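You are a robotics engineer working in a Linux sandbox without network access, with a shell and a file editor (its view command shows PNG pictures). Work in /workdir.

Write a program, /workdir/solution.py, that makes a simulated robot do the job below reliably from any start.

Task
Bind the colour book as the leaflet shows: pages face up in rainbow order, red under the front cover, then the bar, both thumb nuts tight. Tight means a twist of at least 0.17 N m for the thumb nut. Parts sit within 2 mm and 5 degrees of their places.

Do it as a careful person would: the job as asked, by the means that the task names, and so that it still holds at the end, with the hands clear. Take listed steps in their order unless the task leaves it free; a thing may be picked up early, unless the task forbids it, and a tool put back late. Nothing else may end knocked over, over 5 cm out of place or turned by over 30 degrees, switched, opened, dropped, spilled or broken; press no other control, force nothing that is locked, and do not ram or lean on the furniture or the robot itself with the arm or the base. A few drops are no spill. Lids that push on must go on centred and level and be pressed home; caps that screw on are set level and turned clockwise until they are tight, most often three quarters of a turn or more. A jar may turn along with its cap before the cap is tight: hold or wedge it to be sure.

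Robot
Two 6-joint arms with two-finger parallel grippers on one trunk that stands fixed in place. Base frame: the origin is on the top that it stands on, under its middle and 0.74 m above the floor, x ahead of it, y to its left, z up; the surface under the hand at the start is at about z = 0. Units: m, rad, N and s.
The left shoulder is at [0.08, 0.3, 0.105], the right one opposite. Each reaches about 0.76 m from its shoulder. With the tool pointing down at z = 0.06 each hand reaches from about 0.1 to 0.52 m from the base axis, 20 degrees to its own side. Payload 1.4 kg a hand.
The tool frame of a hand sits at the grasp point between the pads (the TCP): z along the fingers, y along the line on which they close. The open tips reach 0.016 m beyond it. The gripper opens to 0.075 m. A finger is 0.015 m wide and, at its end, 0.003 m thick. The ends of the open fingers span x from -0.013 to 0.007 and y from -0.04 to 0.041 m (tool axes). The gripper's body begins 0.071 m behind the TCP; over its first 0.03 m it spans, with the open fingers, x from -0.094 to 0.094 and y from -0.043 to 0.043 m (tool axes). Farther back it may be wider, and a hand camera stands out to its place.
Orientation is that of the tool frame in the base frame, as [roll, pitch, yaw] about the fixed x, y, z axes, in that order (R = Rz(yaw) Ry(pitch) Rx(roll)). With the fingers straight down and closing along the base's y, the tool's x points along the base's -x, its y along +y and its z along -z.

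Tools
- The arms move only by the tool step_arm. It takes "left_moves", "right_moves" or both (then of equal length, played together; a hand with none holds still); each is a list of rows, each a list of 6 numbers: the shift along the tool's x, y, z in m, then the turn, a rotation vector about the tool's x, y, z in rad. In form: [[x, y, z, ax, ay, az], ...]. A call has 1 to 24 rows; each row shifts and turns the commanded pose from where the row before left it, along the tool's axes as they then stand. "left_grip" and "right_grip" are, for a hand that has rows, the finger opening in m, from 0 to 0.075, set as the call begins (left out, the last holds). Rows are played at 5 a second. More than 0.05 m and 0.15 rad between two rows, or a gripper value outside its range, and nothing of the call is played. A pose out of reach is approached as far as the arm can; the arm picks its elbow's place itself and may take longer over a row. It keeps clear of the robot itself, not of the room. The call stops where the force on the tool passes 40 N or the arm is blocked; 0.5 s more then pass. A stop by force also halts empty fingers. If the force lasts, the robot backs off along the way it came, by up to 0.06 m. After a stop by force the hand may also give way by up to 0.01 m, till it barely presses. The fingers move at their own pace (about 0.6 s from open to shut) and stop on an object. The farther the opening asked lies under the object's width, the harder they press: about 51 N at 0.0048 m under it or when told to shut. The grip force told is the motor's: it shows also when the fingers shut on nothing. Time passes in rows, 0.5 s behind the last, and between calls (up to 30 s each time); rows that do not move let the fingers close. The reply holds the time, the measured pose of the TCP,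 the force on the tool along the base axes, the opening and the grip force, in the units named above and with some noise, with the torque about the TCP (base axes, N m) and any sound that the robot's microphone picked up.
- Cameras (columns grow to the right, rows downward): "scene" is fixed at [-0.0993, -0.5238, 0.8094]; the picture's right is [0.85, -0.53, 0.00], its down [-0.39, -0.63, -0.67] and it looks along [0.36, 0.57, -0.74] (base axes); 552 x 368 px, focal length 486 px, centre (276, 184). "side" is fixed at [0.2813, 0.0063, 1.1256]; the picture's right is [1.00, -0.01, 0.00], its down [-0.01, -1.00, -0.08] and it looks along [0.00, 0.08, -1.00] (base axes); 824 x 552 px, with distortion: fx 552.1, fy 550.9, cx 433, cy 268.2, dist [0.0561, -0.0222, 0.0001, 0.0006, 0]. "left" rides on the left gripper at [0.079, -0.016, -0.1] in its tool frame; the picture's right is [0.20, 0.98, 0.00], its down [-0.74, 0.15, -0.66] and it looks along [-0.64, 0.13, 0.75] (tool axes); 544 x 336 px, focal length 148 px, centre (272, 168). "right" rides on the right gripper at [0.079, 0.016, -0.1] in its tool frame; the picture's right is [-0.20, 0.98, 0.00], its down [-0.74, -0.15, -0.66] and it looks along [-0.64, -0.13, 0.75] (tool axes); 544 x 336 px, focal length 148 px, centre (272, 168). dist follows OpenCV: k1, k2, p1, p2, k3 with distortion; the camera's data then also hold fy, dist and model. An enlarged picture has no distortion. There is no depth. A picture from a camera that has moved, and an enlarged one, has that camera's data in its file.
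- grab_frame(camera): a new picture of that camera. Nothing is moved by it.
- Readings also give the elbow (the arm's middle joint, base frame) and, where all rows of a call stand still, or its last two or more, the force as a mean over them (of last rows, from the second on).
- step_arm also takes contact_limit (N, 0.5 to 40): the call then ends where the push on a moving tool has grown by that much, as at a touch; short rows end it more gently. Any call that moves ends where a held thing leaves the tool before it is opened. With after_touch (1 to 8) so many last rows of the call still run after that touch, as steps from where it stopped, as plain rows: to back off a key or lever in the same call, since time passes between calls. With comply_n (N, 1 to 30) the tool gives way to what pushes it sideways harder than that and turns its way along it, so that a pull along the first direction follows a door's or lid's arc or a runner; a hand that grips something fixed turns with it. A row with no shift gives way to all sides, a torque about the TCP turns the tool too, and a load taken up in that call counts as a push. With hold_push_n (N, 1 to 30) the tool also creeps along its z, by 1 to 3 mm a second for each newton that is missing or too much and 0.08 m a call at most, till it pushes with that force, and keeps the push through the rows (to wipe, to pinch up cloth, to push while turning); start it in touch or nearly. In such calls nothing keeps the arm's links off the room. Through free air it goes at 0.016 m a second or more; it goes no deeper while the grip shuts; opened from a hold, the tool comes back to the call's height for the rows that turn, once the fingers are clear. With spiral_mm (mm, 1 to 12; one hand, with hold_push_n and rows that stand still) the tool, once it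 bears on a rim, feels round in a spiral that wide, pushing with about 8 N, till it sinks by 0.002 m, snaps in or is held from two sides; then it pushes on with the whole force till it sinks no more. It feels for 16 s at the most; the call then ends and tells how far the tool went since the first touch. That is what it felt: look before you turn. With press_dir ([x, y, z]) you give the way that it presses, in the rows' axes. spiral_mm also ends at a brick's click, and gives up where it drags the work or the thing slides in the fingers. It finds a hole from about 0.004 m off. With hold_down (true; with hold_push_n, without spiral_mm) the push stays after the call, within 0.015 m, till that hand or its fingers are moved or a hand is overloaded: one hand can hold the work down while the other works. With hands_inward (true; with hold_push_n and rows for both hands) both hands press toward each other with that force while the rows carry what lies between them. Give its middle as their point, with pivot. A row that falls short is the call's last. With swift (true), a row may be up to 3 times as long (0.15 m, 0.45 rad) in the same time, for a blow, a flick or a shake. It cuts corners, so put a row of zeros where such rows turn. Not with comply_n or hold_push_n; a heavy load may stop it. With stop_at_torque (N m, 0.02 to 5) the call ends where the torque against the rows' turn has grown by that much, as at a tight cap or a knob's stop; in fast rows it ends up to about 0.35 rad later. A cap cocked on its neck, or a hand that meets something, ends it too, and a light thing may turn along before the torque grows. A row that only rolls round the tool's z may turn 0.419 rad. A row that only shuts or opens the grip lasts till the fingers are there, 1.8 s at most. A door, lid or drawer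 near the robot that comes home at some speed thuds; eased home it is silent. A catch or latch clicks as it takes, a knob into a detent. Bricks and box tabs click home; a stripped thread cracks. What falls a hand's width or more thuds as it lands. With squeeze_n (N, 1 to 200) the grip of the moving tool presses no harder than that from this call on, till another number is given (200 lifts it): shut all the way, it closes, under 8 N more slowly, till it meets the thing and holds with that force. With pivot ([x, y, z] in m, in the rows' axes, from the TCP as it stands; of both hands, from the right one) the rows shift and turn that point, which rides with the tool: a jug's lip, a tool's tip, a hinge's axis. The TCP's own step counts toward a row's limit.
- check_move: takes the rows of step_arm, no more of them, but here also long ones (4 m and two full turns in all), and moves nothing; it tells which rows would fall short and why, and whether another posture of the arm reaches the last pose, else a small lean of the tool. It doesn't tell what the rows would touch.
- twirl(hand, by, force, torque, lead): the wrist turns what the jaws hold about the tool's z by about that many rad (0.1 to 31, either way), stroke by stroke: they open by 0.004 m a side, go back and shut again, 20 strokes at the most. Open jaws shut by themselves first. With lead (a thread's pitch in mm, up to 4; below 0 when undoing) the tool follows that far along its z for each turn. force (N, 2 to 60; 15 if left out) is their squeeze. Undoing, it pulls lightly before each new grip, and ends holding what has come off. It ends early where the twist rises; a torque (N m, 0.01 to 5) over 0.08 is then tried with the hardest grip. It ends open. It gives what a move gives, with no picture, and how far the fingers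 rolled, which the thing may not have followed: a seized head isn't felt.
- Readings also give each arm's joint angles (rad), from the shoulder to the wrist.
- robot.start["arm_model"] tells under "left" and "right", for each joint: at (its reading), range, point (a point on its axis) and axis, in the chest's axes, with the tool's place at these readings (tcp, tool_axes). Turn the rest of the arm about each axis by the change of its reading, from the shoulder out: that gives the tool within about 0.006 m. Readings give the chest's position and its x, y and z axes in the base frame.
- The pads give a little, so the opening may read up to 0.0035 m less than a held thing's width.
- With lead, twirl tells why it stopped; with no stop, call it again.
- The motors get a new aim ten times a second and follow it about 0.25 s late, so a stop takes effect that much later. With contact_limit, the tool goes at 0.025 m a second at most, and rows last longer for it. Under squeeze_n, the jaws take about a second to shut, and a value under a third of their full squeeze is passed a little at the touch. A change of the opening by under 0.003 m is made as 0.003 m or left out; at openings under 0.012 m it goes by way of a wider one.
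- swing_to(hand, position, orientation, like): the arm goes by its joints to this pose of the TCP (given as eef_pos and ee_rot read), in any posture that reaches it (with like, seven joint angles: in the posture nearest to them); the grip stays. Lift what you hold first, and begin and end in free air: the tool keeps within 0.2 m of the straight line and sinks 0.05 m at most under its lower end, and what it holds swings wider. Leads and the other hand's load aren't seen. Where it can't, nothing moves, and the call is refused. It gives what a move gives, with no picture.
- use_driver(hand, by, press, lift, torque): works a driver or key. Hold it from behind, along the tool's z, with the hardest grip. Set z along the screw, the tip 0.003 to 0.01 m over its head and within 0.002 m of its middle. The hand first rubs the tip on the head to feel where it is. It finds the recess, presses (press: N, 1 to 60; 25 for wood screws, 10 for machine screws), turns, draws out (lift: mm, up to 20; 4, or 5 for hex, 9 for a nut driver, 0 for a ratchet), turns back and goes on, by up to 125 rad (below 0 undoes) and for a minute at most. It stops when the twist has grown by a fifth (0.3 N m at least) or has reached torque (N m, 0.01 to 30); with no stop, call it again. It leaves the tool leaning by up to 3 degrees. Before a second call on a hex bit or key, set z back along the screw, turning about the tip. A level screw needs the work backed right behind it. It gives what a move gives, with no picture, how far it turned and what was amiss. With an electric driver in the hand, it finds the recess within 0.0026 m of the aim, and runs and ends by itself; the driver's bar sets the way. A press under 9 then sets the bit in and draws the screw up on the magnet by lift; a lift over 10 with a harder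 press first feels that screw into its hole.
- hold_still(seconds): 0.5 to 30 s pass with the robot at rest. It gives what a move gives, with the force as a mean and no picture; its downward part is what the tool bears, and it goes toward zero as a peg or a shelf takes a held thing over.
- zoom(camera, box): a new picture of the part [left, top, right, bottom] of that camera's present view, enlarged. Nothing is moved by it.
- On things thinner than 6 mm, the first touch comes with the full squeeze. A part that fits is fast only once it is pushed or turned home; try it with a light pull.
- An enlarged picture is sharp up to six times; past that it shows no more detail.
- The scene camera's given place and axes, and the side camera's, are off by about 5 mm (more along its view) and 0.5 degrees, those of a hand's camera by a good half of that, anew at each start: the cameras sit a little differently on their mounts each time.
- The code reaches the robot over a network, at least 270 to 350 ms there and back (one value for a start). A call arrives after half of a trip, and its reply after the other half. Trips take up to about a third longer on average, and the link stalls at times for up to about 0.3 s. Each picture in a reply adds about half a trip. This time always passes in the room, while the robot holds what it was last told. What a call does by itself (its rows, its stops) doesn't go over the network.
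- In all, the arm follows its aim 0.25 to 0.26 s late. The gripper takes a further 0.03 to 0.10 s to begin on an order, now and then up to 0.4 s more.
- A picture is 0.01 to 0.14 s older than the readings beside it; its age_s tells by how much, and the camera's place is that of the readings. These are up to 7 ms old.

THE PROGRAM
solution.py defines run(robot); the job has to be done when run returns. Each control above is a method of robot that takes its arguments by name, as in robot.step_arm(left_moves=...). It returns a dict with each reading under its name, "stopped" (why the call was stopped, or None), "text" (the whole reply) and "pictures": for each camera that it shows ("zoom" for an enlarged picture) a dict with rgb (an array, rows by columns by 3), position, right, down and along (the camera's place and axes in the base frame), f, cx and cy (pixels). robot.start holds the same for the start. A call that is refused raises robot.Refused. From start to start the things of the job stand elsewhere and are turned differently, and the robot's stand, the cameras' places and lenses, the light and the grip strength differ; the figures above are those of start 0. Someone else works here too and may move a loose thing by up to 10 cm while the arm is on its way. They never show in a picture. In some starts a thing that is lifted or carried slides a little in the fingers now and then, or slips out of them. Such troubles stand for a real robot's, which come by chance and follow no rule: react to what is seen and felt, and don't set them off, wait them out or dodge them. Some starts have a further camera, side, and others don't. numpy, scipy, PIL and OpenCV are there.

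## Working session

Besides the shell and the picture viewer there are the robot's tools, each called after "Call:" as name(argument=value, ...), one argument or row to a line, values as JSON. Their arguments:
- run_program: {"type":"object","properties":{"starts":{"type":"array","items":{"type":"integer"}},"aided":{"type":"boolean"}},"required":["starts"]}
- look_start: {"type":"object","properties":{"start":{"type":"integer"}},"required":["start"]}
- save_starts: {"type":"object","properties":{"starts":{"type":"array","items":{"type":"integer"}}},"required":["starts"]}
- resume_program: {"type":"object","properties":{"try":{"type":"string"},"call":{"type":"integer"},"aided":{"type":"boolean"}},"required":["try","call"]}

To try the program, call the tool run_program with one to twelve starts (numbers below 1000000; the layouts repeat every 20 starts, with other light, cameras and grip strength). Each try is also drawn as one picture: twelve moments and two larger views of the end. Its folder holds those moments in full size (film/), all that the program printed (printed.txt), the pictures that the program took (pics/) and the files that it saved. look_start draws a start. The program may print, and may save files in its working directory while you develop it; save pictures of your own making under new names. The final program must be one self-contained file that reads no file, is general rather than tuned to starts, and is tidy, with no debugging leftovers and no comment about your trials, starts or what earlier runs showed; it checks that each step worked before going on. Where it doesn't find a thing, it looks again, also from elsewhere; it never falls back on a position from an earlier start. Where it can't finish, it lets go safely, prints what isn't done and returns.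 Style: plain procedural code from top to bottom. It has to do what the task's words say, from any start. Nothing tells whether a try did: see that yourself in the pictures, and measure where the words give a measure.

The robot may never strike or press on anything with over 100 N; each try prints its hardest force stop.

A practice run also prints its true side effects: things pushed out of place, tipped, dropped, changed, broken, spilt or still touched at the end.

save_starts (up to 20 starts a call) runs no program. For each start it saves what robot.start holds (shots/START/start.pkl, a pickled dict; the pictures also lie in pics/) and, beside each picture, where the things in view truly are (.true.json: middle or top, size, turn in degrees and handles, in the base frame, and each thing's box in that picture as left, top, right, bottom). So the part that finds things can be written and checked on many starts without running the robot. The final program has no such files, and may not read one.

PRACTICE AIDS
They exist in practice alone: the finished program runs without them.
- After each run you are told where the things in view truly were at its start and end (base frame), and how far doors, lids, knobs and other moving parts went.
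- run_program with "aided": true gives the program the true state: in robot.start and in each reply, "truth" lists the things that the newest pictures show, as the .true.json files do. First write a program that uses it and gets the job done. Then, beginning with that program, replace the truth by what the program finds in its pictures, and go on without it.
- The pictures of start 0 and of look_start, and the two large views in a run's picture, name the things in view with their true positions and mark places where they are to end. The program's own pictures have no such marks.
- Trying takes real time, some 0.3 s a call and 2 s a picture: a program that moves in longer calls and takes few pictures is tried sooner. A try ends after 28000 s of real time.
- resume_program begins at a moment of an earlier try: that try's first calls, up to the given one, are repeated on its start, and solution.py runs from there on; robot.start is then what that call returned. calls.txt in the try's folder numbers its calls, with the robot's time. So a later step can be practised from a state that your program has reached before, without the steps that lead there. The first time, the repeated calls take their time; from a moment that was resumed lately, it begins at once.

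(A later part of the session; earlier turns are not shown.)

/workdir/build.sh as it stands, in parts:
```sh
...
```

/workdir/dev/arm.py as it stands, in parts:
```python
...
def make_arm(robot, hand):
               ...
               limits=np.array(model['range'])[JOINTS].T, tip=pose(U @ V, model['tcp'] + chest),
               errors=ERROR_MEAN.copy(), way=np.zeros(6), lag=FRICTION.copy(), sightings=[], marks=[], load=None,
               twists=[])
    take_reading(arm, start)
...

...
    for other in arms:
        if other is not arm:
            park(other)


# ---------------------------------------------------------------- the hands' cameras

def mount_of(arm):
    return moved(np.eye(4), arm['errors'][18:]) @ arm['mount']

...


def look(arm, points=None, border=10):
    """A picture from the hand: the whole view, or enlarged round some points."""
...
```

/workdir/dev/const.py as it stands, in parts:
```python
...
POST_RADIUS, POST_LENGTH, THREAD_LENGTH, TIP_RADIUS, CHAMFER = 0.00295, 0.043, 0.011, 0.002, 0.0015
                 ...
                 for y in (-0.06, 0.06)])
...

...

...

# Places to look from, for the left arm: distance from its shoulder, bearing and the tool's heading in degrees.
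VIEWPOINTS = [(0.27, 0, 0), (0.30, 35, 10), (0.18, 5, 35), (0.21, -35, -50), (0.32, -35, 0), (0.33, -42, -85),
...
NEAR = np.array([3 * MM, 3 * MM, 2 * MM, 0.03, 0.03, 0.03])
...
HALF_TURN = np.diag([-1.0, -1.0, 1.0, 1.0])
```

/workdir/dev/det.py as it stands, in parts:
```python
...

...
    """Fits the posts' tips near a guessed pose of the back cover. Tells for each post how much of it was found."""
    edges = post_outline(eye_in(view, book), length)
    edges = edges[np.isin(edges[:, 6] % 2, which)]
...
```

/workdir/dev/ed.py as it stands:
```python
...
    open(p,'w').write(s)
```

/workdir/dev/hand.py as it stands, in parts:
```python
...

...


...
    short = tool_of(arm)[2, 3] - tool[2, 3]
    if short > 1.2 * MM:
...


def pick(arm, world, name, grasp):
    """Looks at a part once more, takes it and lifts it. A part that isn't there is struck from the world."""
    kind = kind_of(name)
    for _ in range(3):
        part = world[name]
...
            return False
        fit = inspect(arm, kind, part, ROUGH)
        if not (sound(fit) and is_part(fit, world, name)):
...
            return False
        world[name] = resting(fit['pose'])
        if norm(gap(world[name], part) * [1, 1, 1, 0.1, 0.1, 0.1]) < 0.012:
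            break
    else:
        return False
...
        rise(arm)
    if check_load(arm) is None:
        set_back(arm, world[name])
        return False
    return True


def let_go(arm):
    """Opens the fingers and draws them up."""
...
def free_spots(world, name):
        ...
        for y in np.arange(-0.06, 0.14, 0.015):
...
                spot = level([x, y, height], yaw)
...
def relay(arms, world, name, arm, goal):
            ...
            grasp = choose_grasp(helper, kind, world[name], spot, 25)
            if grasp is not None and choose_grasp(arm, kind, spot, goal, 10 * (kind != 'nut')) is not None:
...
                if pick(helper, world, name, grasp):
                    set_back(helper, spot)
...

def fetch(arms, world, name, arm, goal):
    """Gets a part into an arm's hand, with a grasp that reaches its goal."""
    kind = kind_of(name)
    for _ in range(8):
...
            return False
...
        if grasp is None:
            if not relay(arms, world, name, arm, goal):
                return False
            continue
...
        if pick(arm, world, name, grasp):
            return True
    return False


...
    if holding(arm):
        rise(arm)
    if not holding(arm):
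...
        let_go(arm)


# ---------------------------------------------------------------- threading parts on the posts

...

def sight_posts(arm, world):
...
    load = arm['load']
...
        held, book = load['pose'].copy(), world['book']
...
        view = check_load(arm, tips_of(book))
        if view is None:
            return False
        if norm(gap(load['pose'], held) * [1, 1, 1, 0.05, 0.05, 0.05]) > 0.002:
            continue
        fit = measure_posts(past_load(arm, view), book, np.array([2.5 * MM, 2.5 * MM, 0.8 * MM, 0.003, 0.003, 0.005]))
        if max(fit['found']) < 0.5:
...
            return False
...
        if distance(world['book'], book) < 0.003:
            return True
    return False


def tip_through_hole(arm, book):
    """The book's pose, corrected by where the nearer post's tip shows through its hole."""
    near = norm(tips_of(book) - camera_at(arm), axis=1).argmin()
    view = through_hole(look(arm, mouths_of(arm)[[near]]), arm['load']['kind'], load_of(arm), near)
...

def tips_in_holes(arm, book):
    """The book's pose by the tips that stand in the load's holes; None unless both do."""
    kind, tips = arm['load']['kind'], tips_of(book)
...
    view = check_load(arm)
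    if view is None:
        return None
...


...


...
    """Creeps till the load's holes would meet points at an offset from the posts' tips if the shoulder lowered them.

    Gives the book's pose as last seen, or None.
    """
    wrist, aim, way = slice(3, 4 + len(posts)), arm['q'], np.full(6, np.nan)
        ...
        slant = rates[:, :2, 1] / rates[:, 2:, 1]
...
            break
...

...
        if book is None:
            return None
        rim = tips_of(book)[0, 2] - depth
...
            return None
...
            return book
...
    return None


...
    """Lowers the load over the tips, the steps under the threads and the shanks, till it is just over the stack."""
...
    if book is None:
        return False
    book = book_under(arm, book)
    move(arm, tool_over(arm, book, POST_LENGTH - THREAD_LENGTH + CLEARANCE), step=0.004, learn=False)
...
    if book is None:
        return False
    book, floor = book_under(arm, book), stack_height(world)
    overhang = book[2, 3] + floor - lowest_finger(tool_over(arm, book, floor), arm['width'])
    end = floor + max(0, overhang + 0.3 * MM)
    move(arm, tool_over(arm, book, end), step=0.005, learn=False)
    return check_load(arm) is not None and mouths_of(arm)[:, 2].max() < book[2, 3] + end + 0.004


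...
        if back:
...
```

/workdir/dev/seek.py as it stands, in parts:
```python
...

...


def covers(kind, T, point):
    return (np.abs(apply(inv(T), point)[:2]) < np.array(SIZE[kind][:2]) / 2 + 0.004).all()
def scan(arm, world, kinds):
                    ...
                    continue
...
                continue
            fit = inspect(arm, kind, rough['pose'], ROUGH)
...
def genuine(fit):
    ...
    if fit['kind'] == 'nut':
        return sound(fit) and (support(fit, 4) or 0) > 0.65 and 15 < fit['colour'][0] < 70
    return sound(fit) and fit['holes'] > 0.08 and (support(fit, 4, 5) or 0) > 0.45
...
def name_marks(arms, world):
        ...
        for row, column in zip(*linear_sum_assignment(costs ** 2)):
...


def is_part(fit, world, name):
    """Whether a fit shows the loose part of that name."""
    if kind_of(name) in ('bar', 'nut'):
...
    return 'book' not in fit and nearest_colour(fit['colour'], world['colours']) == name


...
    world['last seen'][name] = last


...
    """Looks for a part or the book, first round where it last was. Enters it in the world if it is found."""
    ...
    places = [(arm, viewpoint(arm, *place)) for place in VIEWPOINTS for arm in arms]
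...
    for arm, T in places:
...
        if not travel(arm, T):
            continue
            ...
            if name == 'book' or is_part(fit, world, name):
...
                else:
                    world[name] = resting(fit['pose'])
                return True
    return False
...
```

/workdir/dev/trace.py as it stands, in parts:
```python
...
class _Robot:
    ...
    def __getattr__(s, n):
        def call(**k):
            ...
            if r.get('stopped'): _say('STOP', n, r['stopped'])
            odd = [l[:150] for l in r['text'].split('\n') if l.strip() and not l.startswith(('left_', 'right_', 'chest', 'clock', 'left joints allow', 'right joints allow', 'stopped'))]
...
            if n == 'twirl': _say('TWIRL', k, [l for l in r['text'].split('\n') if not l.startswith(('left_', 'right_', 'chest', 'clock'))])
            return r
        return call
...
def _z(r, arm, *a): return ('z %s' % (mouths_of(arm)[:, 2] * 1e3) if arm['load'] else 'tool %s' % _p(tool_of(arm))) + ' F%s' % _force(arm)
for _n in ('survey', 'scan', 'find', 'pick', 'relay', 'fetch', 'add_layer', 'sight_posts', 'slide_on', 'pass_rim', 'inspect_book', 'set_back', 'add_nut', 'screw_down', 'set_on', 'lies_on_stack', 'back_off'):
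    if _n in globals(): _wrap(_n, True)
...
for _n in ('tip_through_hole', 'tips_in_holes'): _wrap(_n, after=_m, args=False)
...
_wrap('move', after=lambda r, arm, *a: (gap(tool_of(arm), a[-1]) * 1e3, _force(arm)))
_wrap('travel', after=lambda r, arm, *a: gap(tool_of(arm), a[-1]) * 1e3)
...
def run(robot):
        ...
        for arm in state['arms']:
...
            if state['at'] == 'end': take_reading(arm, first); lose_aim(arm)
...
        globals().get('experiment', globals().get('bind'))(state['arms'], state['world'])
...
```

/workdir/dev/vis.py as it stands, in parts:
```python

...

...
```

```bash
cd /workdir; python3 - <<'E'
def edit(p, *pairs):
    s=open(p).read()
    for a,b in pairs:
        if isinstance(a,tuple): a=s[s.index(a[0]):s.index(a[1]) if a[1] else None]
        assert s.count(a)==1,(p,a,s.count(a))
        s=s.replace(a,b)
    open(p,'w').write(s)
open('/workdir/dev/ed.py','w').write('''def edit(p, *pairs):
    p='/workdir/dev/'+p+'.py'; s=open(p).read()
    for a,b in pairs:
        if isinstance(a,tuple):
            i=s.index(a[0]); a=s[i:s.index(a[1],i) if a[1] else None]
        assert s.count(a)==1,(p,a,s.count(a))
        s=s.replace(a,b)
    open(p,'w').write(s)
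''')
exec(open('/workdir/dev/ed.py').read())
edit('const',
 ("NUT_FLATS, NUT_WHEEL, PITCH = 14, 0.0091, 0.001","NUT_FLATS, NUT_WHEEL, LEAD_IN, PITCH = 14, 0.0091, 0.0043, 0.001"),
 ("OPEN, SQUEEZE, TRAVEL_HEIGHT = 0.075, 35, 0.08","OPEN, TRAVEL_HEIGHT = 0.075, 0.08"),
 (("# How each kind is handled","# Places to look from"),'''# How each kind is handled: how far below its top the fingertips go, the squeeze, and where it waits beside the posts.
GRIP_DEPTH = {'page': 0.0055, 'front cover': 0.0065, 'bar': 0.0062, 'nut': 0.008}
SQUEEZE = {'page': 35, 'front cover': 35, 'bar': 35, 'nut': 50}
ASIDE = {'page': 0.0155, 'front cover': 0.0155, 'bar': 0.045}
HOVER, CLEARANCE = 0.035, 0.0022

# Tightening: the twist to reach, how much it grows with each rad, and above what it is told from noise.
# The hand presses down on the nut so that the book doesn't turn along, the harder the greater the twist.
TIGHT, TWIST_PER_RAD, FELT_TWIST = 0.22, 0.24, 0.05
PRESS, PRESS_PER_TWIST = 11, 65

'''),
 ("HALF_TURN = ","LEVEL = np.array([1, 1, 0.4, 0.15, 0.15, 1])\nHALF_TURN = "))
edit('vis',
 ("def post_outline(eye, length=8 * MM):","def post_outline(eye, length):"),
 ('''        edges += [line(shoulder + across * side, shoulder + across * side - [0, 0, length], 14 + i, length / 8.5)
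                  for side in (-1, 1)]''','''        edges += [line(shoulder + across * side, tip + across * side - [0, 0, length], 14 + i, 0.9 * MM)
                  for side in (-1, 1) if length > 2 * CHAMFER]'''),
 ('''"""The edges of the posts' tips, as seen''','''"""The edges of some length of the posts' tips, as seen'''))
edit('det',
 ("def measure_posts(view, book, spread, which=(0, 1)):","def measure_posts(view, book, spread, which=(0, 1), length=0.0095):"),
 ("post_outline(eye_in(view, book))","post_outline(eye_in(view, book), length)"))
edit('seek',
 (("def on_table(book):","def covers("),'''def note_book(world, book):
    """Enters where the book stands and how it is turned. Its height stays, since only a touch tells that well."""
    world['book'] = level([*upright(book)[:2, 3], world['book height']], yaw_of(book))


'''),
 ("            if kind != 'nut' and rough['holes'] < 0.03:\n","            if (support(rough, 4) or 0) < 0.6 if kind == 'nut' else rough['holes'] < 0.03:\n"),
 ("return sound(fit, 0.4, 0.65) and (support(fit, 4) or 0) > 0.4 and 15","return sound(fit) and (support(fit, 4) or 0) > 0.65 and 15"),
 ("            world[list(HUE_AND_SATURATION)[column]] = sheets[row]['pose']\n",'''            name, seen = list(HUE_AND_SATURATION)[column], sheets[row]['colours']
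            world[name] = sheets[row]['pose']
            world['colours'][name] = min(seen, key=lambda one: sum(colour_gap(one, other) for other in seen))
'''),
 (("    if kind_of(name) in ('bar', 'nut'):\n        return fit['pose']","    return 'book' not in fit"),'''    if kind_of(name) in ('bar', 'nut'):
        taken = tips_of(world['book'])[world['nuts on']] if world['nuts on'] else []
        return all(norm(tip - fit['pose'][:3, 3]) > 0.02 for tip in taken)
'''),
 ('''                world[name] = on_table(fit['book']) if name == 'book' else resting(fit['pose'])
''','''                if name == 'book':
                    note_book(world, fit['book'])
                else:
                    world[name] = resting(fit['pose'])
'''))
edit('hand',
 (("def pick(arm, world","def let_go("),'''def opening_for(arm, kind):
    return {arm['hand'] + '_grip': min(OPEN, SIZE[kind][1] + 0.025)}


def take(arm, kind, part, tool):
    """With the hand just over a pose, comes down to it and shuts the fingers. Tells whether they hold the part."""
    short = tool_of(arm)[2, 3] - tool[2, 3]
    if short > 1.2 * MM:
        lower_shoulder(arm, min(short, (4 if kind == 'nut' else 2) * MM))
    grip(arm, 0, 5, squeeze_n=SQUEEZE[kind])
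    arm['load'] = dict(kind=kind, pose=inv(tool) @ part)
    return holding(arm)


def pick(arm, world, name, grasp):
    """Looks at a part once more, takes it and lifts it. A part that isn't there is struck from the world."""
    kind = kind_of(name)
    for _ in range(3):
        part = world[name]
        if not travel(arm, shift(z=HOVER) @ part @ grasp, **opening_for(arm, kind)):
            return False
        fit = inspect(arm, kind, part, ROUGH)
        if not (sound(fit) and is_part(fit, world, name)):
            strike(world, name, part)
            return False
        world[name] = resting(fit['pose'])
        if norm(gap(world[name], part) * [1, 1, 1, 0.1, 0.1, 0.1]) < 0.012:
            break
    else:
        return False
    move(arm, world[name] @ grasp, step=0.012, learn=False)
    if take(arm, kind, world[name], world[name] @ grasp):
        rise(arm)
    if check_load(arm) is None:
        set_back(arm, world[name])
        return False
    return True


'''),
 ("for yaw in np.arange(-90, 91, 15) * DEG:","for yaw in [0.0] if kind == 'nut' else np.arange(-90, 91, 15) * DEG:"),
 ("choose_grasp(arm, kind, spot, goal, 10)","choose_grasp(arm, kind, spot, goal, 10 * (kind != 'nut'))"),
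 (("def fetch(arms","# ------"),'''def fetch(arms, world, name, arm, goal):
    """Gets a part into an arm's hand, with a grasp that reaches its goal."""
    kind = kind_of(name)
    for _ in range(8):
        if name not in world and not find(arms, world, name):
            return False
        grasp = choose_grasp(arm, kind, world[name], goal, 10 * (kind != 'nut'))
        if grasp is None:
            if not relay(arms, world, name, arm, goal):
                return False
            continue
        make_way(arms, arm)
        if pick(arm, world, name, grasp):
            return True
    return False


def back_off(arm, world, name):
    """Draws the hand up after a step that failed. A part that it has lost is struck from the world."""
    if holding(arm):
        rise(arm)
    if not holding(arm):
        strike(world, name, tool_of(arm))
        let_go(arm)


'''),
 ('''                for other in arms:
                    if other is not helper:
                        park(other)
''','''                make_way(arms, helper)
'''),
 (("def sight_posts(","def tip_through_hole("),'''def sight_posts(arm, world):
    """Holds the load beside the posts and measures both. A book that isn't there is struck from the world."""
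    load = arm['load']
    for _ in range(4):
        held, book = load['pose'].copy(), world['book']
        beside = shift(*-ASIDE[load['kind']] * book[:3, 1]) @ tool_over(arm, book, POST_LENGTH + 0.004)
        travel(arm, shift(*-0.015 * book[:3, 1]) @ shift(z=0.008) @ beside, beside)
        view = check_load(arm, tips_of(book))
        if view is None:
            return False
        if norm(gap(load['pose'], held) * [1, 1, 1, 0.05, 0.05, 0.05]) > 0.002:
            continue
        fit = measure_posts(past_load(arm, view), book, np.array([2.5 * MM, 2.5 * MM, 0.8 * MM, 0.003, 0.003, 0.005]))
        if max(fit['found']) < 0.5:
            strike(world, 'book', book)
            return False
        note_book(world, fit['pose'])
        if distance(world['book'], book) < 0.003:
            return True
    return False


'''),
 (("def tips_in_holes(","def align("),'''def tips_in_holes(arm, book):
    """The book's pose by the tips that stand in the load's holes; None unless both do."""
    kind, tips = arm['load']['kind'], tips_of(book)
    showing = (tips - mouths_of(arm))[:, 2].min() - SIZE[kind][2]
    view = check_load(arm)
    if view is None:
        return None
    spread = np.array([0.8 * MM, 0.8 * MM, 0.2 * MM, 0.002, 0.002, 0.01])
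    fit = measure_posts(view, book_under(arm, book), spread, length=showing)
    found = upright(fit['pose'])
    return level([*found[:2, 3], book[2, 3]], yaw_of(found)) if min(fit['found']) > 0.35 else None


def dither(attempt):
    """Shifts on a widening spiral, so that no try repeats the one before."""
    return 0.3 * MM * np.sqrt(attempt) * np.array([np.cos(2.4 * attempt), np.sin(2.4 * attempt), 0])


'''),
 ("def align(arm, book, sight, depth, posts=(0, 1)):","def align(arm, book, sight, offset, posts=(0, 1)):"),
 ('''would just meet the posts, some depth under their tips, if the shoulder lowered
    them. Gives the book's pose as last seen, or None."""''','''would meet points at an offset from the posts' tips if the shoulder lowered them.

    Gives the book's pose as last seen, or None.
    """'''),
 ('''        offset = tips_of(book)[list(posts)] - [0, 0, depth] - mouths
        miss, spare = offset[:, :2] - slant * offset[:, 2:], -offset[:, 2].max() - CLEARANCE
        if norm(miss, axis=1).max() < (0.3 + 0.025 * attempt) * MM and spare < 2 * MM:''','''        to_go = tips_of(book)[list(posts)] + offset - mouths
        miss, spare = to_go[:, :2] - slant * to_go[:, 2:], -to_go[:, 2].max() - CLEARANCE
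        if norm(miss, axis=1).max() < (0.3 + 0.025 * attempt) * MM and -1.7 * MM < spare < 2 * MM:'''),
 (("def pass_rim(",None),'''def pass_rim(arm, world, book, sight, depth, tries):
    """Gets the load's holes past a rim, some depth under the posts' tips. Gives the book's pose, or None."""
    for attempt in range(tries):
        book = align(arm, book, sight, dither(attempt) - [0, 0, depth])
        if book is None:
            return None
        rim = tips_of(book)[0, 2] - depth
        if not lower_shoulder(arm, mouths_of(arm)[:, 2].max() - rim + 0.0045) or check_load(arm) is None:
            return None
        over = mouths_of(arm)[:, 2].max() - rim
        if over < -0.002:
            return book
        world['book height'] = np.clip(book[2, 3] + 0.7 * over, *SIZE['back cover'][2] + np.array([-2.5, 2.5]) * MM)
        book = shift(z=world['book height'] - book[2, 3]) @ book
    return None


def slide_on(arm, world):
    """Lowers the load over the tips, the steps under the threads and the shanks, till it is just over the stack."""
    move(arm, tool_over(arm, world['book'], POST_LENGTH + CLEARANCE + 0.5 * MM), step=0.006)
    book = pass_rim(arm, world, world['book'], tip_through_hole, 0, 2)
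    if book is None:
        return False
    book = book_under(arm, book)
    move(arm, tool_over(arm, book, POST_LENGTH - THREAD_LENGTH + CLEARANCE), step=0.004, learn=False)
    book = pass_rim(arm, world, book, tips_in_holes, THREAD_LENGTH, 6)
    if book is None:
        return False
    book, floor = book_under(arm, book), stack_height(world)
    overhang = book[2, 3] + floor - lowest_finger(tool_over(arm, book, floor), arm['width'])
    end = floor + max(0, overhang + 0.3 * MM)
    move(arm, tool_over(arm, book, end), step=0.005, learn=False)
    return check_load(arm) is not None and mouths_of(arm)[:, 2].max() < book[2, 3] + end + 0.004


def lies_on_stack(arm, world, name, book):
    """Looks whether a part has become the book's top layer, and if so enters it."""
    stacked = dict(world, stack=world['stack'] + [name])
    for back in (0, 0.03):
        if back:
            travel(arm, raised(tool_of(arm)) @ shift(-back, 0, -back))
        fits = inspect_book(arm, stacked, book, NEAR if back == 0 else ROUGH * LEVEL)
        if fits:
            world['stack'].append(name)
            world.pop(name, None)
            note_book(world, fits[1]['pose'])
            return True
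    return False


def add_layer(arms, world, name):
    """Threads a part on the posts and checks that it lies flat on the stack."""
    arm, kind = arms[0], kind_of(name)
    for _ in range(12):
        if 'book' not in world and not find([arm] if holding(arm) else arms, world, 'book'):
            return False
        goal = seat(world['book'], kind, stack_height(world))
        if not holding(arm) and not fetch(arms, world, name, arm, goal):
            return False
        turn_to_suit(arm, goal)
        if sight_posts(arm, world) and slide_on(arm, world):
            note_book(world, book_under(arm, world['book']))
            let_go(arm)
            strike(world, name, goal)
            if lies_on_stack(arm, world, name, world['book']):
                return True
        else:
            back_off(arm, world, name)
    return False
'''))
edit('seek',
 ("def find(arms, world, name, last=None):",'''def strike(world, name, last):
    """Marks a thing as lost, and notes where to look for it first."""
    world.pop(name, None)
    world['last seen'][name] = last


def find(arms, world, name):'''),
 ('''    if last is not None:
        places.sort(key=lambda place: distance(place[1], last))
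    for arm, T in places:
        for other in arms:
            if other is not arm:
                park(other)
''','''    if name in world['last seen']:
        places.sort(key=lambda place: distance(place[1], world['last seen'][name]))
    for arm, T in places:
        make_way(arms, arm)
'''))
edit('arm',
 ('''

# ---------------------------------------------------------------- the hands' cameras''','''

def make_way(arms, arm):
    for other in arms:
        if other is not arm:
            park(other)


# ---------------------------------------------------------------- the hands' cameras'''),
 ("sightings=[], marks=[], load=None)","sightings=[], marks=[], load=None,\n               twists=[])"))
E
cat > dev/nut.py <<'E'


# ---------------------------------------------------------------- the nuts
# A heading is the way that the hand faces while it points straight down.

def over_nut(nut, heading):
    return level(nut[:3, 3], heading) @ shift(z=FINGER[:, 2].max() - GRIP_DEPTH['nut']) @ pointing_down()


def heading_of(tool):
    return yaw_of(tool @ HALF_TURN)


def stroke_of(arm, nut):
    """The widest run of headings through which the arm can turn a nut, in clockwise order."""
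    best, headings = [], []
    for heading in bearing_of(arm, nut) + np.arange(110, -111, -5) * DEG:
        tool = over_nut(nut, heading)
        if slack(arm, joints_for(arm, tool)) < 0.07:
            headings = []
        elif room_at(arm, tool) > 0.09:
            headings = headings + [heading]
        best = max(best, headings, key=len)
    return best


def clear_heading(arm, book, post):
    """The heading at which the hand's camera best sees the bar past the fingers."""
    nut, to_other = seat(book, 'nut', POST_LENGTH, post), yaw_of(book) + np.pi * post
    headings = bearing_of(arm, nut) + np.arange(110, -111, -5) * DEG
    return min(headings, key=lambda heading: abs(np.cos(heading - to_other) + 0.3)
               - 0.1 * np.sin(heading - yaw_of(book)) + 9 * (room_at(arm, over_nut(nut, heading)) < 0.09))


def book_by_bar(arm, world, book, spread):
    """The book's pose as a close look at the bar tells it, or None."""
    fit = measure_top(arm, world, book, spread * LEVEL)
    return levelled(fit['pose']) @ inv(top_of(world)[1]) if sound(fit, 0.3, 0.7) else None


def sight_tip(arm, world, post):
    """Holds a nut over a post. Gives how far the tip stands from the middle of the bar's hole, or None."""
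    load, heading = arm['load'], clear_heading(arm, world['book'], post)
    goal = seat(world['book'], 'nut', POST_LENGTH, post)
    load['pose'] = min((load['pose'] @ end for end in symmetries('nut')),
                       key=lambda held: abs(wrap(heading_of(goal @ inv(held)) - heading)))
    load['pose'] = load['pose'] @ level([0, 0, 0], 0)
    for _ in range(4):
        before = world['book']
        travel(arm, nut_over(arm, before, POST_LENGTH + 0.022, post, heading) @ shift(-0.006))
        if check_load(arm) is None:
            return None
        book = book_by_bar(arm, world, before, ROUGH)
        if book is None:
            strike(world, 'book', before)
            return None
        note_book(world, book)
        if distance(book, before) < 0.003:
            view = past_load(arm, look(arm, tips_of(book)[[post]]))
            fit = measure_posts(view, book, np.array([MM, MM, 0, 0, 0, 0]), [post])
            return (fit['pose'] - book)[:3, 3].clip(-0.7 * MM, 0.7 * MM) * (fit['found'][post] > 0.6)
    return None


def nut_over(arm, book, height, post, heading):
    """The tool's pose at a heading that holds the nut level on a post's axis, at some height over the back cover."""
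    nut = seat(book, 'nut', height, post)
    tool = nut @ inv(arm['load']['pose'])
    return turned_about(tool, nut[:3, 3], heading - heading_of(tool))


def turned_about(T, centre, angle):
    return level(centre, angle) @ shift(*-centre) @ T


def set_on(arm, world, post):
    """Lowers the nut in the hand till the post's tip is inside it."""
    offset = sight_tip(arm, world, post)
    if offset is None:
        return False
    book, depth_error = world['book'], np.zeros(3)
    move(arm, nut_over(arm, book, POST_LENGTH + CLEARANCE + 1.5 * MM, post, heading_of(tool_of(arm))), step=0.006)

    def sight(arm, book):
        return book_by_bar(arm, world, book, NEAR * 0.6)

    for attempt in range(6):
        book = check_load(arm) and align(arm, book, sight, offset + depth_error + dither(2 * attempt), [post])
        if book is None or not lower_shoulder(arm, (mouths_of(arm) - tips_of(book))[post, 2] + LEAD_IN + 0.004):
            return False
        book = check_load(arm) and sight(arm, book)
        if book is None:
            return False
        tip = tips_of(book)[post]
        miss, ray = mouths_of(arm)[0] - tip, tip - camera_at(arm)
        if miss[2] < -0.65 * LEAD_IN:
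            note_book(world, book)
            return norm(miss[:2]) < 0.003
        depth_error = ray * np.clip(miss[2], -1.5 * MM, 1.5 * MM) / ray[2]
    return False


def turn_nut(arm, tool, centre, start, end, press):
    """Turns the nut clockwise from one angle to another, pressing it down. Gives the twist felt, or None."""
    angles = np.linspace(start, end, int(end - start) + 2)[1:]
    if not move(arm, *(turned_about(tool, centre, -angle) for angle in angles), learn=False, push=press):
        return None
    arm['twists'].append(arm['twist'])
    return arm['twist'] - np.median(arm['twists'])


def release_nut(arm):
    move(arm, tool_of(arm), learn=False)
    let_go(arm)


def inspect_nut(arm, world, post):
    """Looks at the nut on a post. Gives its pose and its height over the bar, or None."""
    height = stack_height(world) + 0.003
    for spread in (NEAR * [1.5, 1.5, 2, 1, 1, 2], ROUGH * [2, 2, 1, 1, 1, 3]):
        before = world['book']
        travel(arm, raised(over_nut(seat(before, 'nut', height, post), clear_heading(arm, before, post))),
               **opening_for(arm, 'nut'))
        book = book_by_bar(arm, world, before, spread)
        if book is not None:
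            note_book(world, book)
            fit = inspect(arm, 'nut', seat(book, 'nut', height, post), np.array([MM, MM, 2 * MM, 0.01, 0.01, 0]))
            if sound(fit):
                return levelled(fit['pose']), (fit['pose'] - seat(book, 'nut', stack_height(world), post))[2, 3]
    if book is None:
        strike(world, 'book', before)
    return None


def clear_of_bar(arm, height):
    """Whether the fingers hold the nut well, and stay clear of the bar when the nut is some height over it."""
    if check_load(arm) is None:
        return False
    depth = load_of(arm)[2, 3] - lowest_finger(tool_of(arm), arm['width'])
    return 0.004 < depth < SIZE['nut'][2] + max(height, 0) - 0.3 * MM


def give_stroke(arm, thread, span):
    """Turns the nut in the hand by up to some angle, in ever shorter steps as it seats and the twist grows."""
    tool, centre, turned, rises = tool_of(arm), mouths_of(arm)[0], 0.0, 0
    while turned < span - 0.05 and rises < 9:
        free = (thread['height'] - MM) / PITCH * 2 * np.pi
        step = np.clip(0.6 * (TIGHT + 0.015 - thread['twist']) / TWIST_PER_RAD, 0.05, 0.55)
        step = min(max(step, free), span - turned)
        twist = turn_nut(arm, tool, centre, turned, turned + step, PRESS + PRESS_PER_TWIST * max(thread['twist'], 0))
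        if twist is None:
            return
        turned += step
        thread['height'] -= step / (2 * np.pi) * PITCH
        if min(twist, thread['twist']) > FELT_TWIST:
            twist, rises = (twist + thread['twist'] + step * TWIST_PER_RAD) / 2, rises + 1
        thread['twist'] = twist
        if rises and twist >= TIGHT:
            thread['tight'] = clear_of_bar(arm, 0)
            return


def screw_down(arm, world, post):
    """Runs the nut on a post down stroke by stroke, till it is tight. Tells whether it is seen seated then."""
    thread = world['threads'][post]
    for _ in range(60):
        seen = inspect_nut(arm, world, post)
        if seen is None:
            return False
        nut, height = seen
        if thread['tight'] and height < 1.5 * MM:
            return True
        thread.update(tight=False, height=np.clip(thread['height'], height - 1.5 * MM, height + 0.5 * MM))
        thread['hardest'] = max(thread['hardest'], thread['twist'])
        headings = stroke_of(arm, nut)
        if len(headings) < 4 or abs(wrap(yaw_of(world['book']) - thread['book yaw'])) > 25 * DEG:
            return False
        tool = over_nut(nut, headings[0])
        travel(arm, shift(z=0.002) @ tool, learn=False)
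        if take(arm, 'nut', nut, tool) and clear_of_bar(arm, thread['height'] - 1.5 * MM):
            give_stroke(arm, thread, headings[0] - headings[-1])
        release_nut(arm)
    return False


def add_nut(arms, world, post):
    """Sets a nut on a post, with the arm that can turn it farthest there, and tightens it."""
    name = NUTS[len(world['nuts on']) - (post in world['nuts on'])]
    for _ in range(8):
        busy = [arm for arm in arms if holding(arm)]
        if 'book' not in world and not find(busy or arms, world, 'book'):
            return False
        goal = seat(world['book'], 'nut', POST_LENGTH, post)
        arm = max(busy or arms, key=lambda arm: len(stroke_of(arm, goal)))
        if post not in world['nuts on']:
            if not busy and not fetch(arms, world, name, arm, goal):
                return False
            if not set_on(arm, world, post):
                back_off(arm, world, name)
                continue
            strike(world, name, goal)
            world['nuts on'].append(post)
            world['threads'][post] = {'height': POST_LENGTH - LEAD_IN - stack_height(world), 'twist': 0.0,
                                      'hardest': 0.0, 'tight': False, 'book yaw': yaw_of(world['book'])}
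            ends = stroke_of(arm, goal)[-1:]
            span = wrap(heading_of(tool_of(arm)) - bearing_of(arm, goal)) + bearing_of(arm, goal) - ends[0]
            give_stroke(arm, world['threads'][post], span)
            release_nut(arm)
        make_way(arms, arm)
        if screw_down(arm, world, post):
            return True
    return False


# ---------------------------------------------------------------- the job

def bind(arms, world):
    steps = [(add_layer, name, name + ' on the posts') for name in LAYERS if name not in world['stack']]
    steps += [(add_nut, post, side + ' nut tight') for post, side in enumerate(('left', 'right'))
              if not world['threads'].get(post, {}).get('tight')]
    while steps and steps[0][0](arms, world, steps[0][1]):
        steps.pop(0)
    for arm in arms:
        if holding(arm):
            set_back(arm, free_spots(world, arm['load']['kind'])[0])
        park(arm)
    print('Not done: ' + ', '.join(step[2] for step in steps) if steps else 'The book is bound.')


def run(robot):
    arms = [make_arm(robot, 'left'), make_arm(robot, 'right')]
    world = {'stack': [], 'nuts on': [], 'threads': {}, 'last seen': {}, 'colours': dict(HUE_AND_SATURATION),
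             'book height': SIZE['back cover'][2]}
    for arm in arms[::-1]:
        survey(arm, world)
    name_marks(arms, world)
    bind(arms, world)
E
python3 - <<'E'
exec(open('/workdir/dev/ed.py').read())
edit('nut',(("    load, heading = arm['load'], clear_heading","    for _ in range(4):\n        before"),"    heading = clear_heading(arm, world['book'], post)\n"))
edit('arm',("def look(arm, points=None","def camera_at(arm):\n    return (tool_of(arm) @ mount_of(arm))[:3, 3]\n\n\ndef look(arm, points=None"))
edit('hand',("(tool_of(arm) @ mount_of(arm))[:3, 3], axis=1)","camera_at(arm), axis=1)"))
edit('trace',
 ("'add_nut', 'screw_on', 'set_on', 'tighten')","'add_nut', 'screw_down', 'set_on', 'lies_on_stack', 'back_off')"),
 ("            if 'sound' in r['text']: _say('SOUND', [l for l in r['text'].split('\\n') if 'sound' in l])\n","            odd = [l[:150] for l in r['text'].split('\\n') if l.strip() and not l.startswith(('left_', 'right_', 'chest', 'clock', 'left joints allow', 'right joints allow', 'stopped'))]\n            if odd and n not in ('zoom', 'grab_frame'): _say('TEXT', odd[:3])\n"),
 ("_wrap('move', after","_wrap('turn_nut', args=False, after=lambda r, arm, tool, c, a, b, p: 'to %.2f press %.0f raw %.2f F%s %s %s' % (b, p, arm['twist'], _force(arm), _p(tool_of(arm)), _truth('bar') or ''))\n_wrap('give_stroke', args=False, after=lambda r, arm, t, span: 'span %.2f h %.2f twist %.3f tight %s' % (span, t['height'] * 1e3, t['twist'], t['tight']))\n_wrap('inspect_nut', args=False); _wrap('sight_tip', args=False); _wrap('clear_of_bar', args=False)\n_wrap('book_by_bar', args=False, after=lambda r, arm, *a: '' if r is None or not arm['load'] else 'M %s' % (min(mouths_of(arm) - tips_of(r), key=norm) * 1e3))\n_wrap('move', after"),
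 ("            arm['robot'] = robot\n","            arm['robot'] = robot; arm.setdefault('twists', [])\n"),
 ("        globals().get('experiment'","        state['world'].setdefault('threads', {}); state['world'].setdefault('book height', 0.005)\n        globals().get('experiment'"))
E
sed -i 's/^cd .workdir.dev; cat/cd \/workdir\/dev; cat/' build.sh; sh build.sh const geo vis det arm seek hand nut trace; grep -n "on_table" dev/{seek,hand,nut,arm}.py
cat > /tmp/t2.py <<'E'
exec(open('/workdir/dev/load.py').read())
for f in ('seek','hand','nut'): exec(open(f'/workdir/dev/{f}.py').read())
class R: pass
r=R(); r.start=start_of(3); arms=[make_arm(r,h) for h in ('left','right')]
for s in range(20):
    th=things(s); b=[t for t in th if t['name']=='back cover'][0]; book=level([*b['centre'][:2],.005],b['yaw']*DEG); out=[]
    for post in (0,1):
        g=seat(book,'nut',POST_LENGTH,post); t=time.time(); L=[len(stroke_of(a,g)) for a in arms]; a=arms[int(np.argmax(L))]
        h=clear_heading(a,book,post)
        nuts=[choose_grasp(a,'nut',level([*t_['centre'][:2],.018],0),g,0) is not None for t_ in th if 'nut' in t_['name']]
        out.append((g[:2,3].round(3).tolist(),[(l-1)*5 for l in L],round(h/DEG),nuts,round(time.time()-t,1)))
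    print(s,out)
E
python3 /tmp/t2.py
```

```text
0 [([0.353, 0.15], [220, -5], 18, [True, False], 0.5), ([0.353, 0.054], [220, 10], -15, [True, False], 0.5)]
1 [([0.368, 0.238], [220, -5], 19, [True, True], 0.5), ([0.368, 0.142], [220, -5], -17, [True, True], 0.4)]
2 [([0.351, 0.035], [220, 35], 23, [False, False], 0.5), ([0.361, -0.061], [0, 220], -12, [True, True], 0.4)]
3 [([0.355, 0.049], [220, 15], 20, [False, False], 0.6), ([0.355, -0.047], [20, 220], -19, [True, True], 0.4)]
4 [([0.358, 0.031], [220, 30], 18, [False, False], 0.7), ([0.362, -0.065], [-5, 220], -17, [True, True], 0.4)]
5 [([0.365, 0.043], [220, 15], 15, [False, False], 0.7), ([0.365, -0.053], [5, 220], -16, [True, True], 0.5)]
6 [([0.368, 0.038], [220, 15], 20, [False, False], 0.6), ([0.368, -0.058], [-5, 220], -17, [True, True], 0.5)]
7 [([0.349, 0.128], [220, -5], 24, [True, False], 0.6), ([0.357, 0.033], [220, 30], -12, [True, False], 0.4)]
8 [([0.368, 0.122], [220, -5], 15, [True, False], 0.5), ([0.364, 0.026], [220, 30], -17, [True, False], 0.4)]
9 [([0.362, 0.154], [220, -5], 19, [True, False], 0.5), ([0.362, 0.058], [220, 0], -19, [True, False], 0.5)]
10 [([0.352, 0.127], [220, -5], 19, [True, False], 0.5), ([0.354, 0.031], [220, 35], -17, [True, False], 0.4)]
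11 [([0.313, 0.255], [220, -5], 15, [True, True], 0.6), ([0.311, 0.159], [220, -5], -19, [True, True], 0.5)]
12 [([0.356, 0.148], [220, -5], 23, [True, False], 0.5), ([0.361, 0.052], [220, 5], -14, [True, False], 0.5)]
13 [([0.349, 0.147], [220, -5], 27, [True, False], 0.6), ([0.363, 0.052], [220, 5], -9, [True, False], 0.5)]
14 [([0.362, 0.047], [220, 10], 20, [False, False], 0.6), ([0.366, -0.049], [5, 220], -16, [True, True], 0.4)]
15 [([0.364, 0.149], [220, -5], 14, [True, False], 0.6), ([0.356, 0.054], [220, 10], -25, [True, False], 0.6)]
16 [([0.359, 0.134], [220, -5], 16, [True, False], 0.6), ([0.361, 0.038], [220, 20], -16, [True, False], 0.5)]
17 [([0.307, 0.073], [220, 30], 22, [True, False], 0.8), ([0.313, -0.023], [220, 220], -12, [True, False], 0.6)]
18 [([0.357, 0.125], [220, -5], 14, [True, False], 0.6), ([0.351, 0.029], [220, 40], -23, [True, False], 0.6)]
19 [([0.364, 0.032], [220, 25], 14, [False, False], 0.8), ([0.36, -0.064], [-5, 220], -22, [True, True], 0.4)]
```

```bash
cd /workdir; ls; ls dev; wc -l dev/*.py; cat build.sh; cat dev/const.py dev/geo.py
```

```text
__pycache__
build.sh
dev
mont.py
pics
runs
shots
solution.py
start0
arm.py
cal1.py
cal2.py
const.py
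det.py
e1.py
e2.py
e3.py
e4.py
e5.py
e6.py
e7.py
e8.py
ed.py
embed.py
geo.py
hand.py
kin.py
load.py
mkstate.py
n1.py
nut.py
seek.py
show.sh
stat.py
trace.py
vis.py
vis0.py
   350 dev/arm.py
    41 dev/cal1.py
    45 dev/cal2.py
    67 dev/const.py
    98 dev/det.py
    37 dev/e1.py
    70 dev/e2.py
    85 dev/e3.py
   111 dev/e4.py
    27 dev/e5.py
    45 dev/e6.py
    50 dev/e7.py
    16 dev/e8.py
     8 dev/ed.py
    10 dev/embed.py
    57 dev/geo.py
   350 dev/hand.py
    42 dev/kin.py
    35 dev/load.py
    27 dev/mkstate.py
   123 dev/n1.py
   233 dev/nut.py
   170 dev/seek.py
    17 dev/stat.py
    98 dev/trace.py
   238 dev/vis.py
    27 dev/vis0.py
  2477 total
cd /workdir/dev; cat $(for f in "$@"; do echo $f.py; done) > ../solution.py; python3 -m py_compile ../solution.py
"""Binds the colour book: threads the pages, the front cover and the bar on the posts, and tightens both nuts.

Each hand's camera finds the parts by their outlines, and the same sightings calibrate the arms.
Units are m, rad, N and s. Poses are 4 x 4 matrices in the base frame.
"""
import cv2
import numpy as np
from scipy.optimize import linear_sum_assignment
from scipy.spatial.transform import Rotation

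inv = np.linalg.inv
norm = np.linalg.norm
MM = 0.001
DEG = np.pi / 180

# The kit. The layers are listed from the back cover up, as the leaflet shows them.
LAYERS = ['pink page', 'purple page', 'blue page', 'green page', 'yellow page', 'orange page', 'red page',
          'front cover', 'bar']
NUTS = ['first nut', 'second nut']
HUE_AND_SATURATION = {'pink page': (-20, 0.42), 'purple page': (-80, 0.58), 'blue page': (-143, 0.68),
                      'green page': (110, 0.58), 'yellow page': (41, 0.68), 'orange page': (24, 0.78),
                      'red page': (5, 0.85), 'front cover': (36, 0.25)}
SIZE = {'page': (0.150, 0.054, 0.003), 'front cover': (0.150, 0.054, 0.004), 'back cover': (0.150, 0.054, 0.005),
        'bar': (0.150, 0.018, 0.008), 'nut': (0.0253, 0.0253, 0.012)}
LAID_OUT_ON = {'page': 0.014, 'front cover': 0.014, 'back cover': 0.0, 'bar': 0.006, 'nut': 0.006}
HOLE_X, HOLE_Y, HOLE_RADIUS, BORE_RADIUS = 0.048, 0.018, 0.0035, 0.0033
NUT_FLATS, NUT_WHEEL, LEAD_IN, PITCH = 14, 0.0091, 0.0043, 0.001
POST_RADIUS, POST_LENGTH, THREAD_LENGTH, TIP_RADIUS, CHAMFER = 0.00295, 0.043, 0.011, 0.002, 0.0015

# The robot. A finger's outline is given from its inner face, in tool axes.
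JOINTS = [0, 1, 3, 4, 5, 6]
FRICTION = np.array([[-5, -21, -19, -18, -16, -16], [5, 17, 14, 16, 16, 15]]) / 1000
STIFFNESS = np.array([80, 80, 80, 10, 10, 10])
FRICTION_MARGIN, LEAST_CREEP = np.array([2, 2, 2, 4, 4, 4]) / 1000, 0.0018
ERROR_MEAN = np.r_[np.zeros(6), -0.003, -0.001, 0, -0.001, -0.002, -0.0015, np.zeros(12)]
ERROR_SPREAD = np.r_[[0.025] * 5, 0.05, 0.002, 0.001, 0.0005, 0.001, 0.002, 0.001, [6 * MM] * 3, 0.01, 0.025, 0.025,
                     [0.5 * MM] * 3, [0.006] * 3]
FINGER = MM * np.array([[6.1, 25.1, -55.3], [5.8, 7.7, -13.3], [5.7, 2.9, 13.6], [6.0, 0.5, 15.7],
                        [-6.4, 0.0, 13.4], [-60.6, 2.4, -48.0]])
FINGER_EDGES = [(12, 0.3, 0.95), (14, 0.0, 1.0), (1, 0.5, 0.5), (3, 0.2, 0.8), (14, 0.02, 0.6)]
PALM = np.array([[x, y, z] for x, z in ((-0.08, -0.056), (0.02, -0.064), (0.02, -0.12), (-0.08, -0.12))
                 for y in (-0.06, 0.06)])
OPEN, TRAVEL_HEIGHT = 0.075, 0.08

# How each kind is handled: how far below its top the fingertips go, the squeeze, and where it waits beside the posts.
GRIP_DEPTH = {'page': 0.0055, 'front cover': 0.0065, 'bar': 0.0062, 'nut': 0.008}
SQUEEZE = {'page': 35, 'front cover': 35, 'bar': 35, 'nut': 50}
ASIDE = {'page': 0.0155, 'front cover': 0.0155, 'bar': 0.045}
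HOVER, CLEARANCE = 0.035, 0.0022

# Tightening: the twist to reach, how much it grows with each rad, and above what it is told from noise.
# The hand presses down on the nut so that the book doesn't turn along, the harder the greater the twist.
TIGHT, TWIST_PER_RAD, FELT_TWIST = 0.22, 0.24, 0.05
PRESS, PRESS_PER_TWIST = 11, 65

# Places to look from, for the left arm: distance from its shoulder, bearing and the tool's heading in degrees.
VIEWPOINTS = [(0.27, 0, 0), (0.30, 35, 10), (0.18, 5, 35), (0.21, -35, -50), (0.32, -35, 0), (0.33, -42, -85),
              (0.30, -62, -55), (0.17, -45, -30), (0.34, -10, 40), (0.34, 15, -40), (0.21, 55, 55), (0.35, 45, 90)]
SURVEYED = 6

# Pictures. Spreads tell how far a guessed pose may be off, as shifts and turns.
OPPONENT = np.array([[0.2, 0.7, 0.4], [0.2, -0.7, 0.4], [0.2, 0, -0.8]], np.float32)
FAINT_EDGE, EDGE_NOISE = 2.5, 0.8
ROUGH = np.array([6 * MM, 6 * MM, 7 * MM, 0.05, 0.05, 0.06])
NEAR = np.array([3 * MM, 3 * MM, 2 * MM, 0.03, 0.03, 0.03])
LEVEL = np.array([1, 1, 0.4, 0.15, 0.15, 1])
HALF_TURN = np.diag([-1.0, -1.0, 1.0, 1.0])


# ---------------------------------------------------------------- poses

def turn(vector):
    return cv2.Rodrigues(np.asarray(vector, float))[0]


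def turn_of(R):
    return Rotation.from_matrix(R).as_rotvec()


def pose(R=np.eye(3), p=(0, 0, 0)):
    T = np.eye(4)
    T[:3, :3], T[:3, 3] = R, p
    return T


def shift(x=0.0, y=0.0, z=0.0):
    return pose(p=(x, y, z))


def level(p, yaw):
    return pose(turn([0, 0, yaw]), p)


def yaw_of(T):
    return np.arctan2(T[1, 0], T[0, 0])


def tilt_of(T):
    return np.arccos(min(1.0, abs(T[2, 2])))


def wrap(angle):
    return (angle + np.pi) % (2 * np.pi) - np.pi


def apply(T, X):
    return np.asarray(X) @ T[:3, :3].T + T[:3, 3]


def gap(A, B):
    """The shift and turn, in base axes, that lead from pose B to pose A."""
    return np.r_[A[:3, 3] - B[:3, 3], turn_of(A[:3, :3] @ B[:3, :3].T)]


def moved(T, d):
    return pose(turn(d[3:]) @ T[:3, :3], T[:3, 3] + d[:3])


def distance(A, B):
    return norm((A - B)[:2, 3])


def levelled(T):
    return level(T[:3, 3], yaw_of(T))
```

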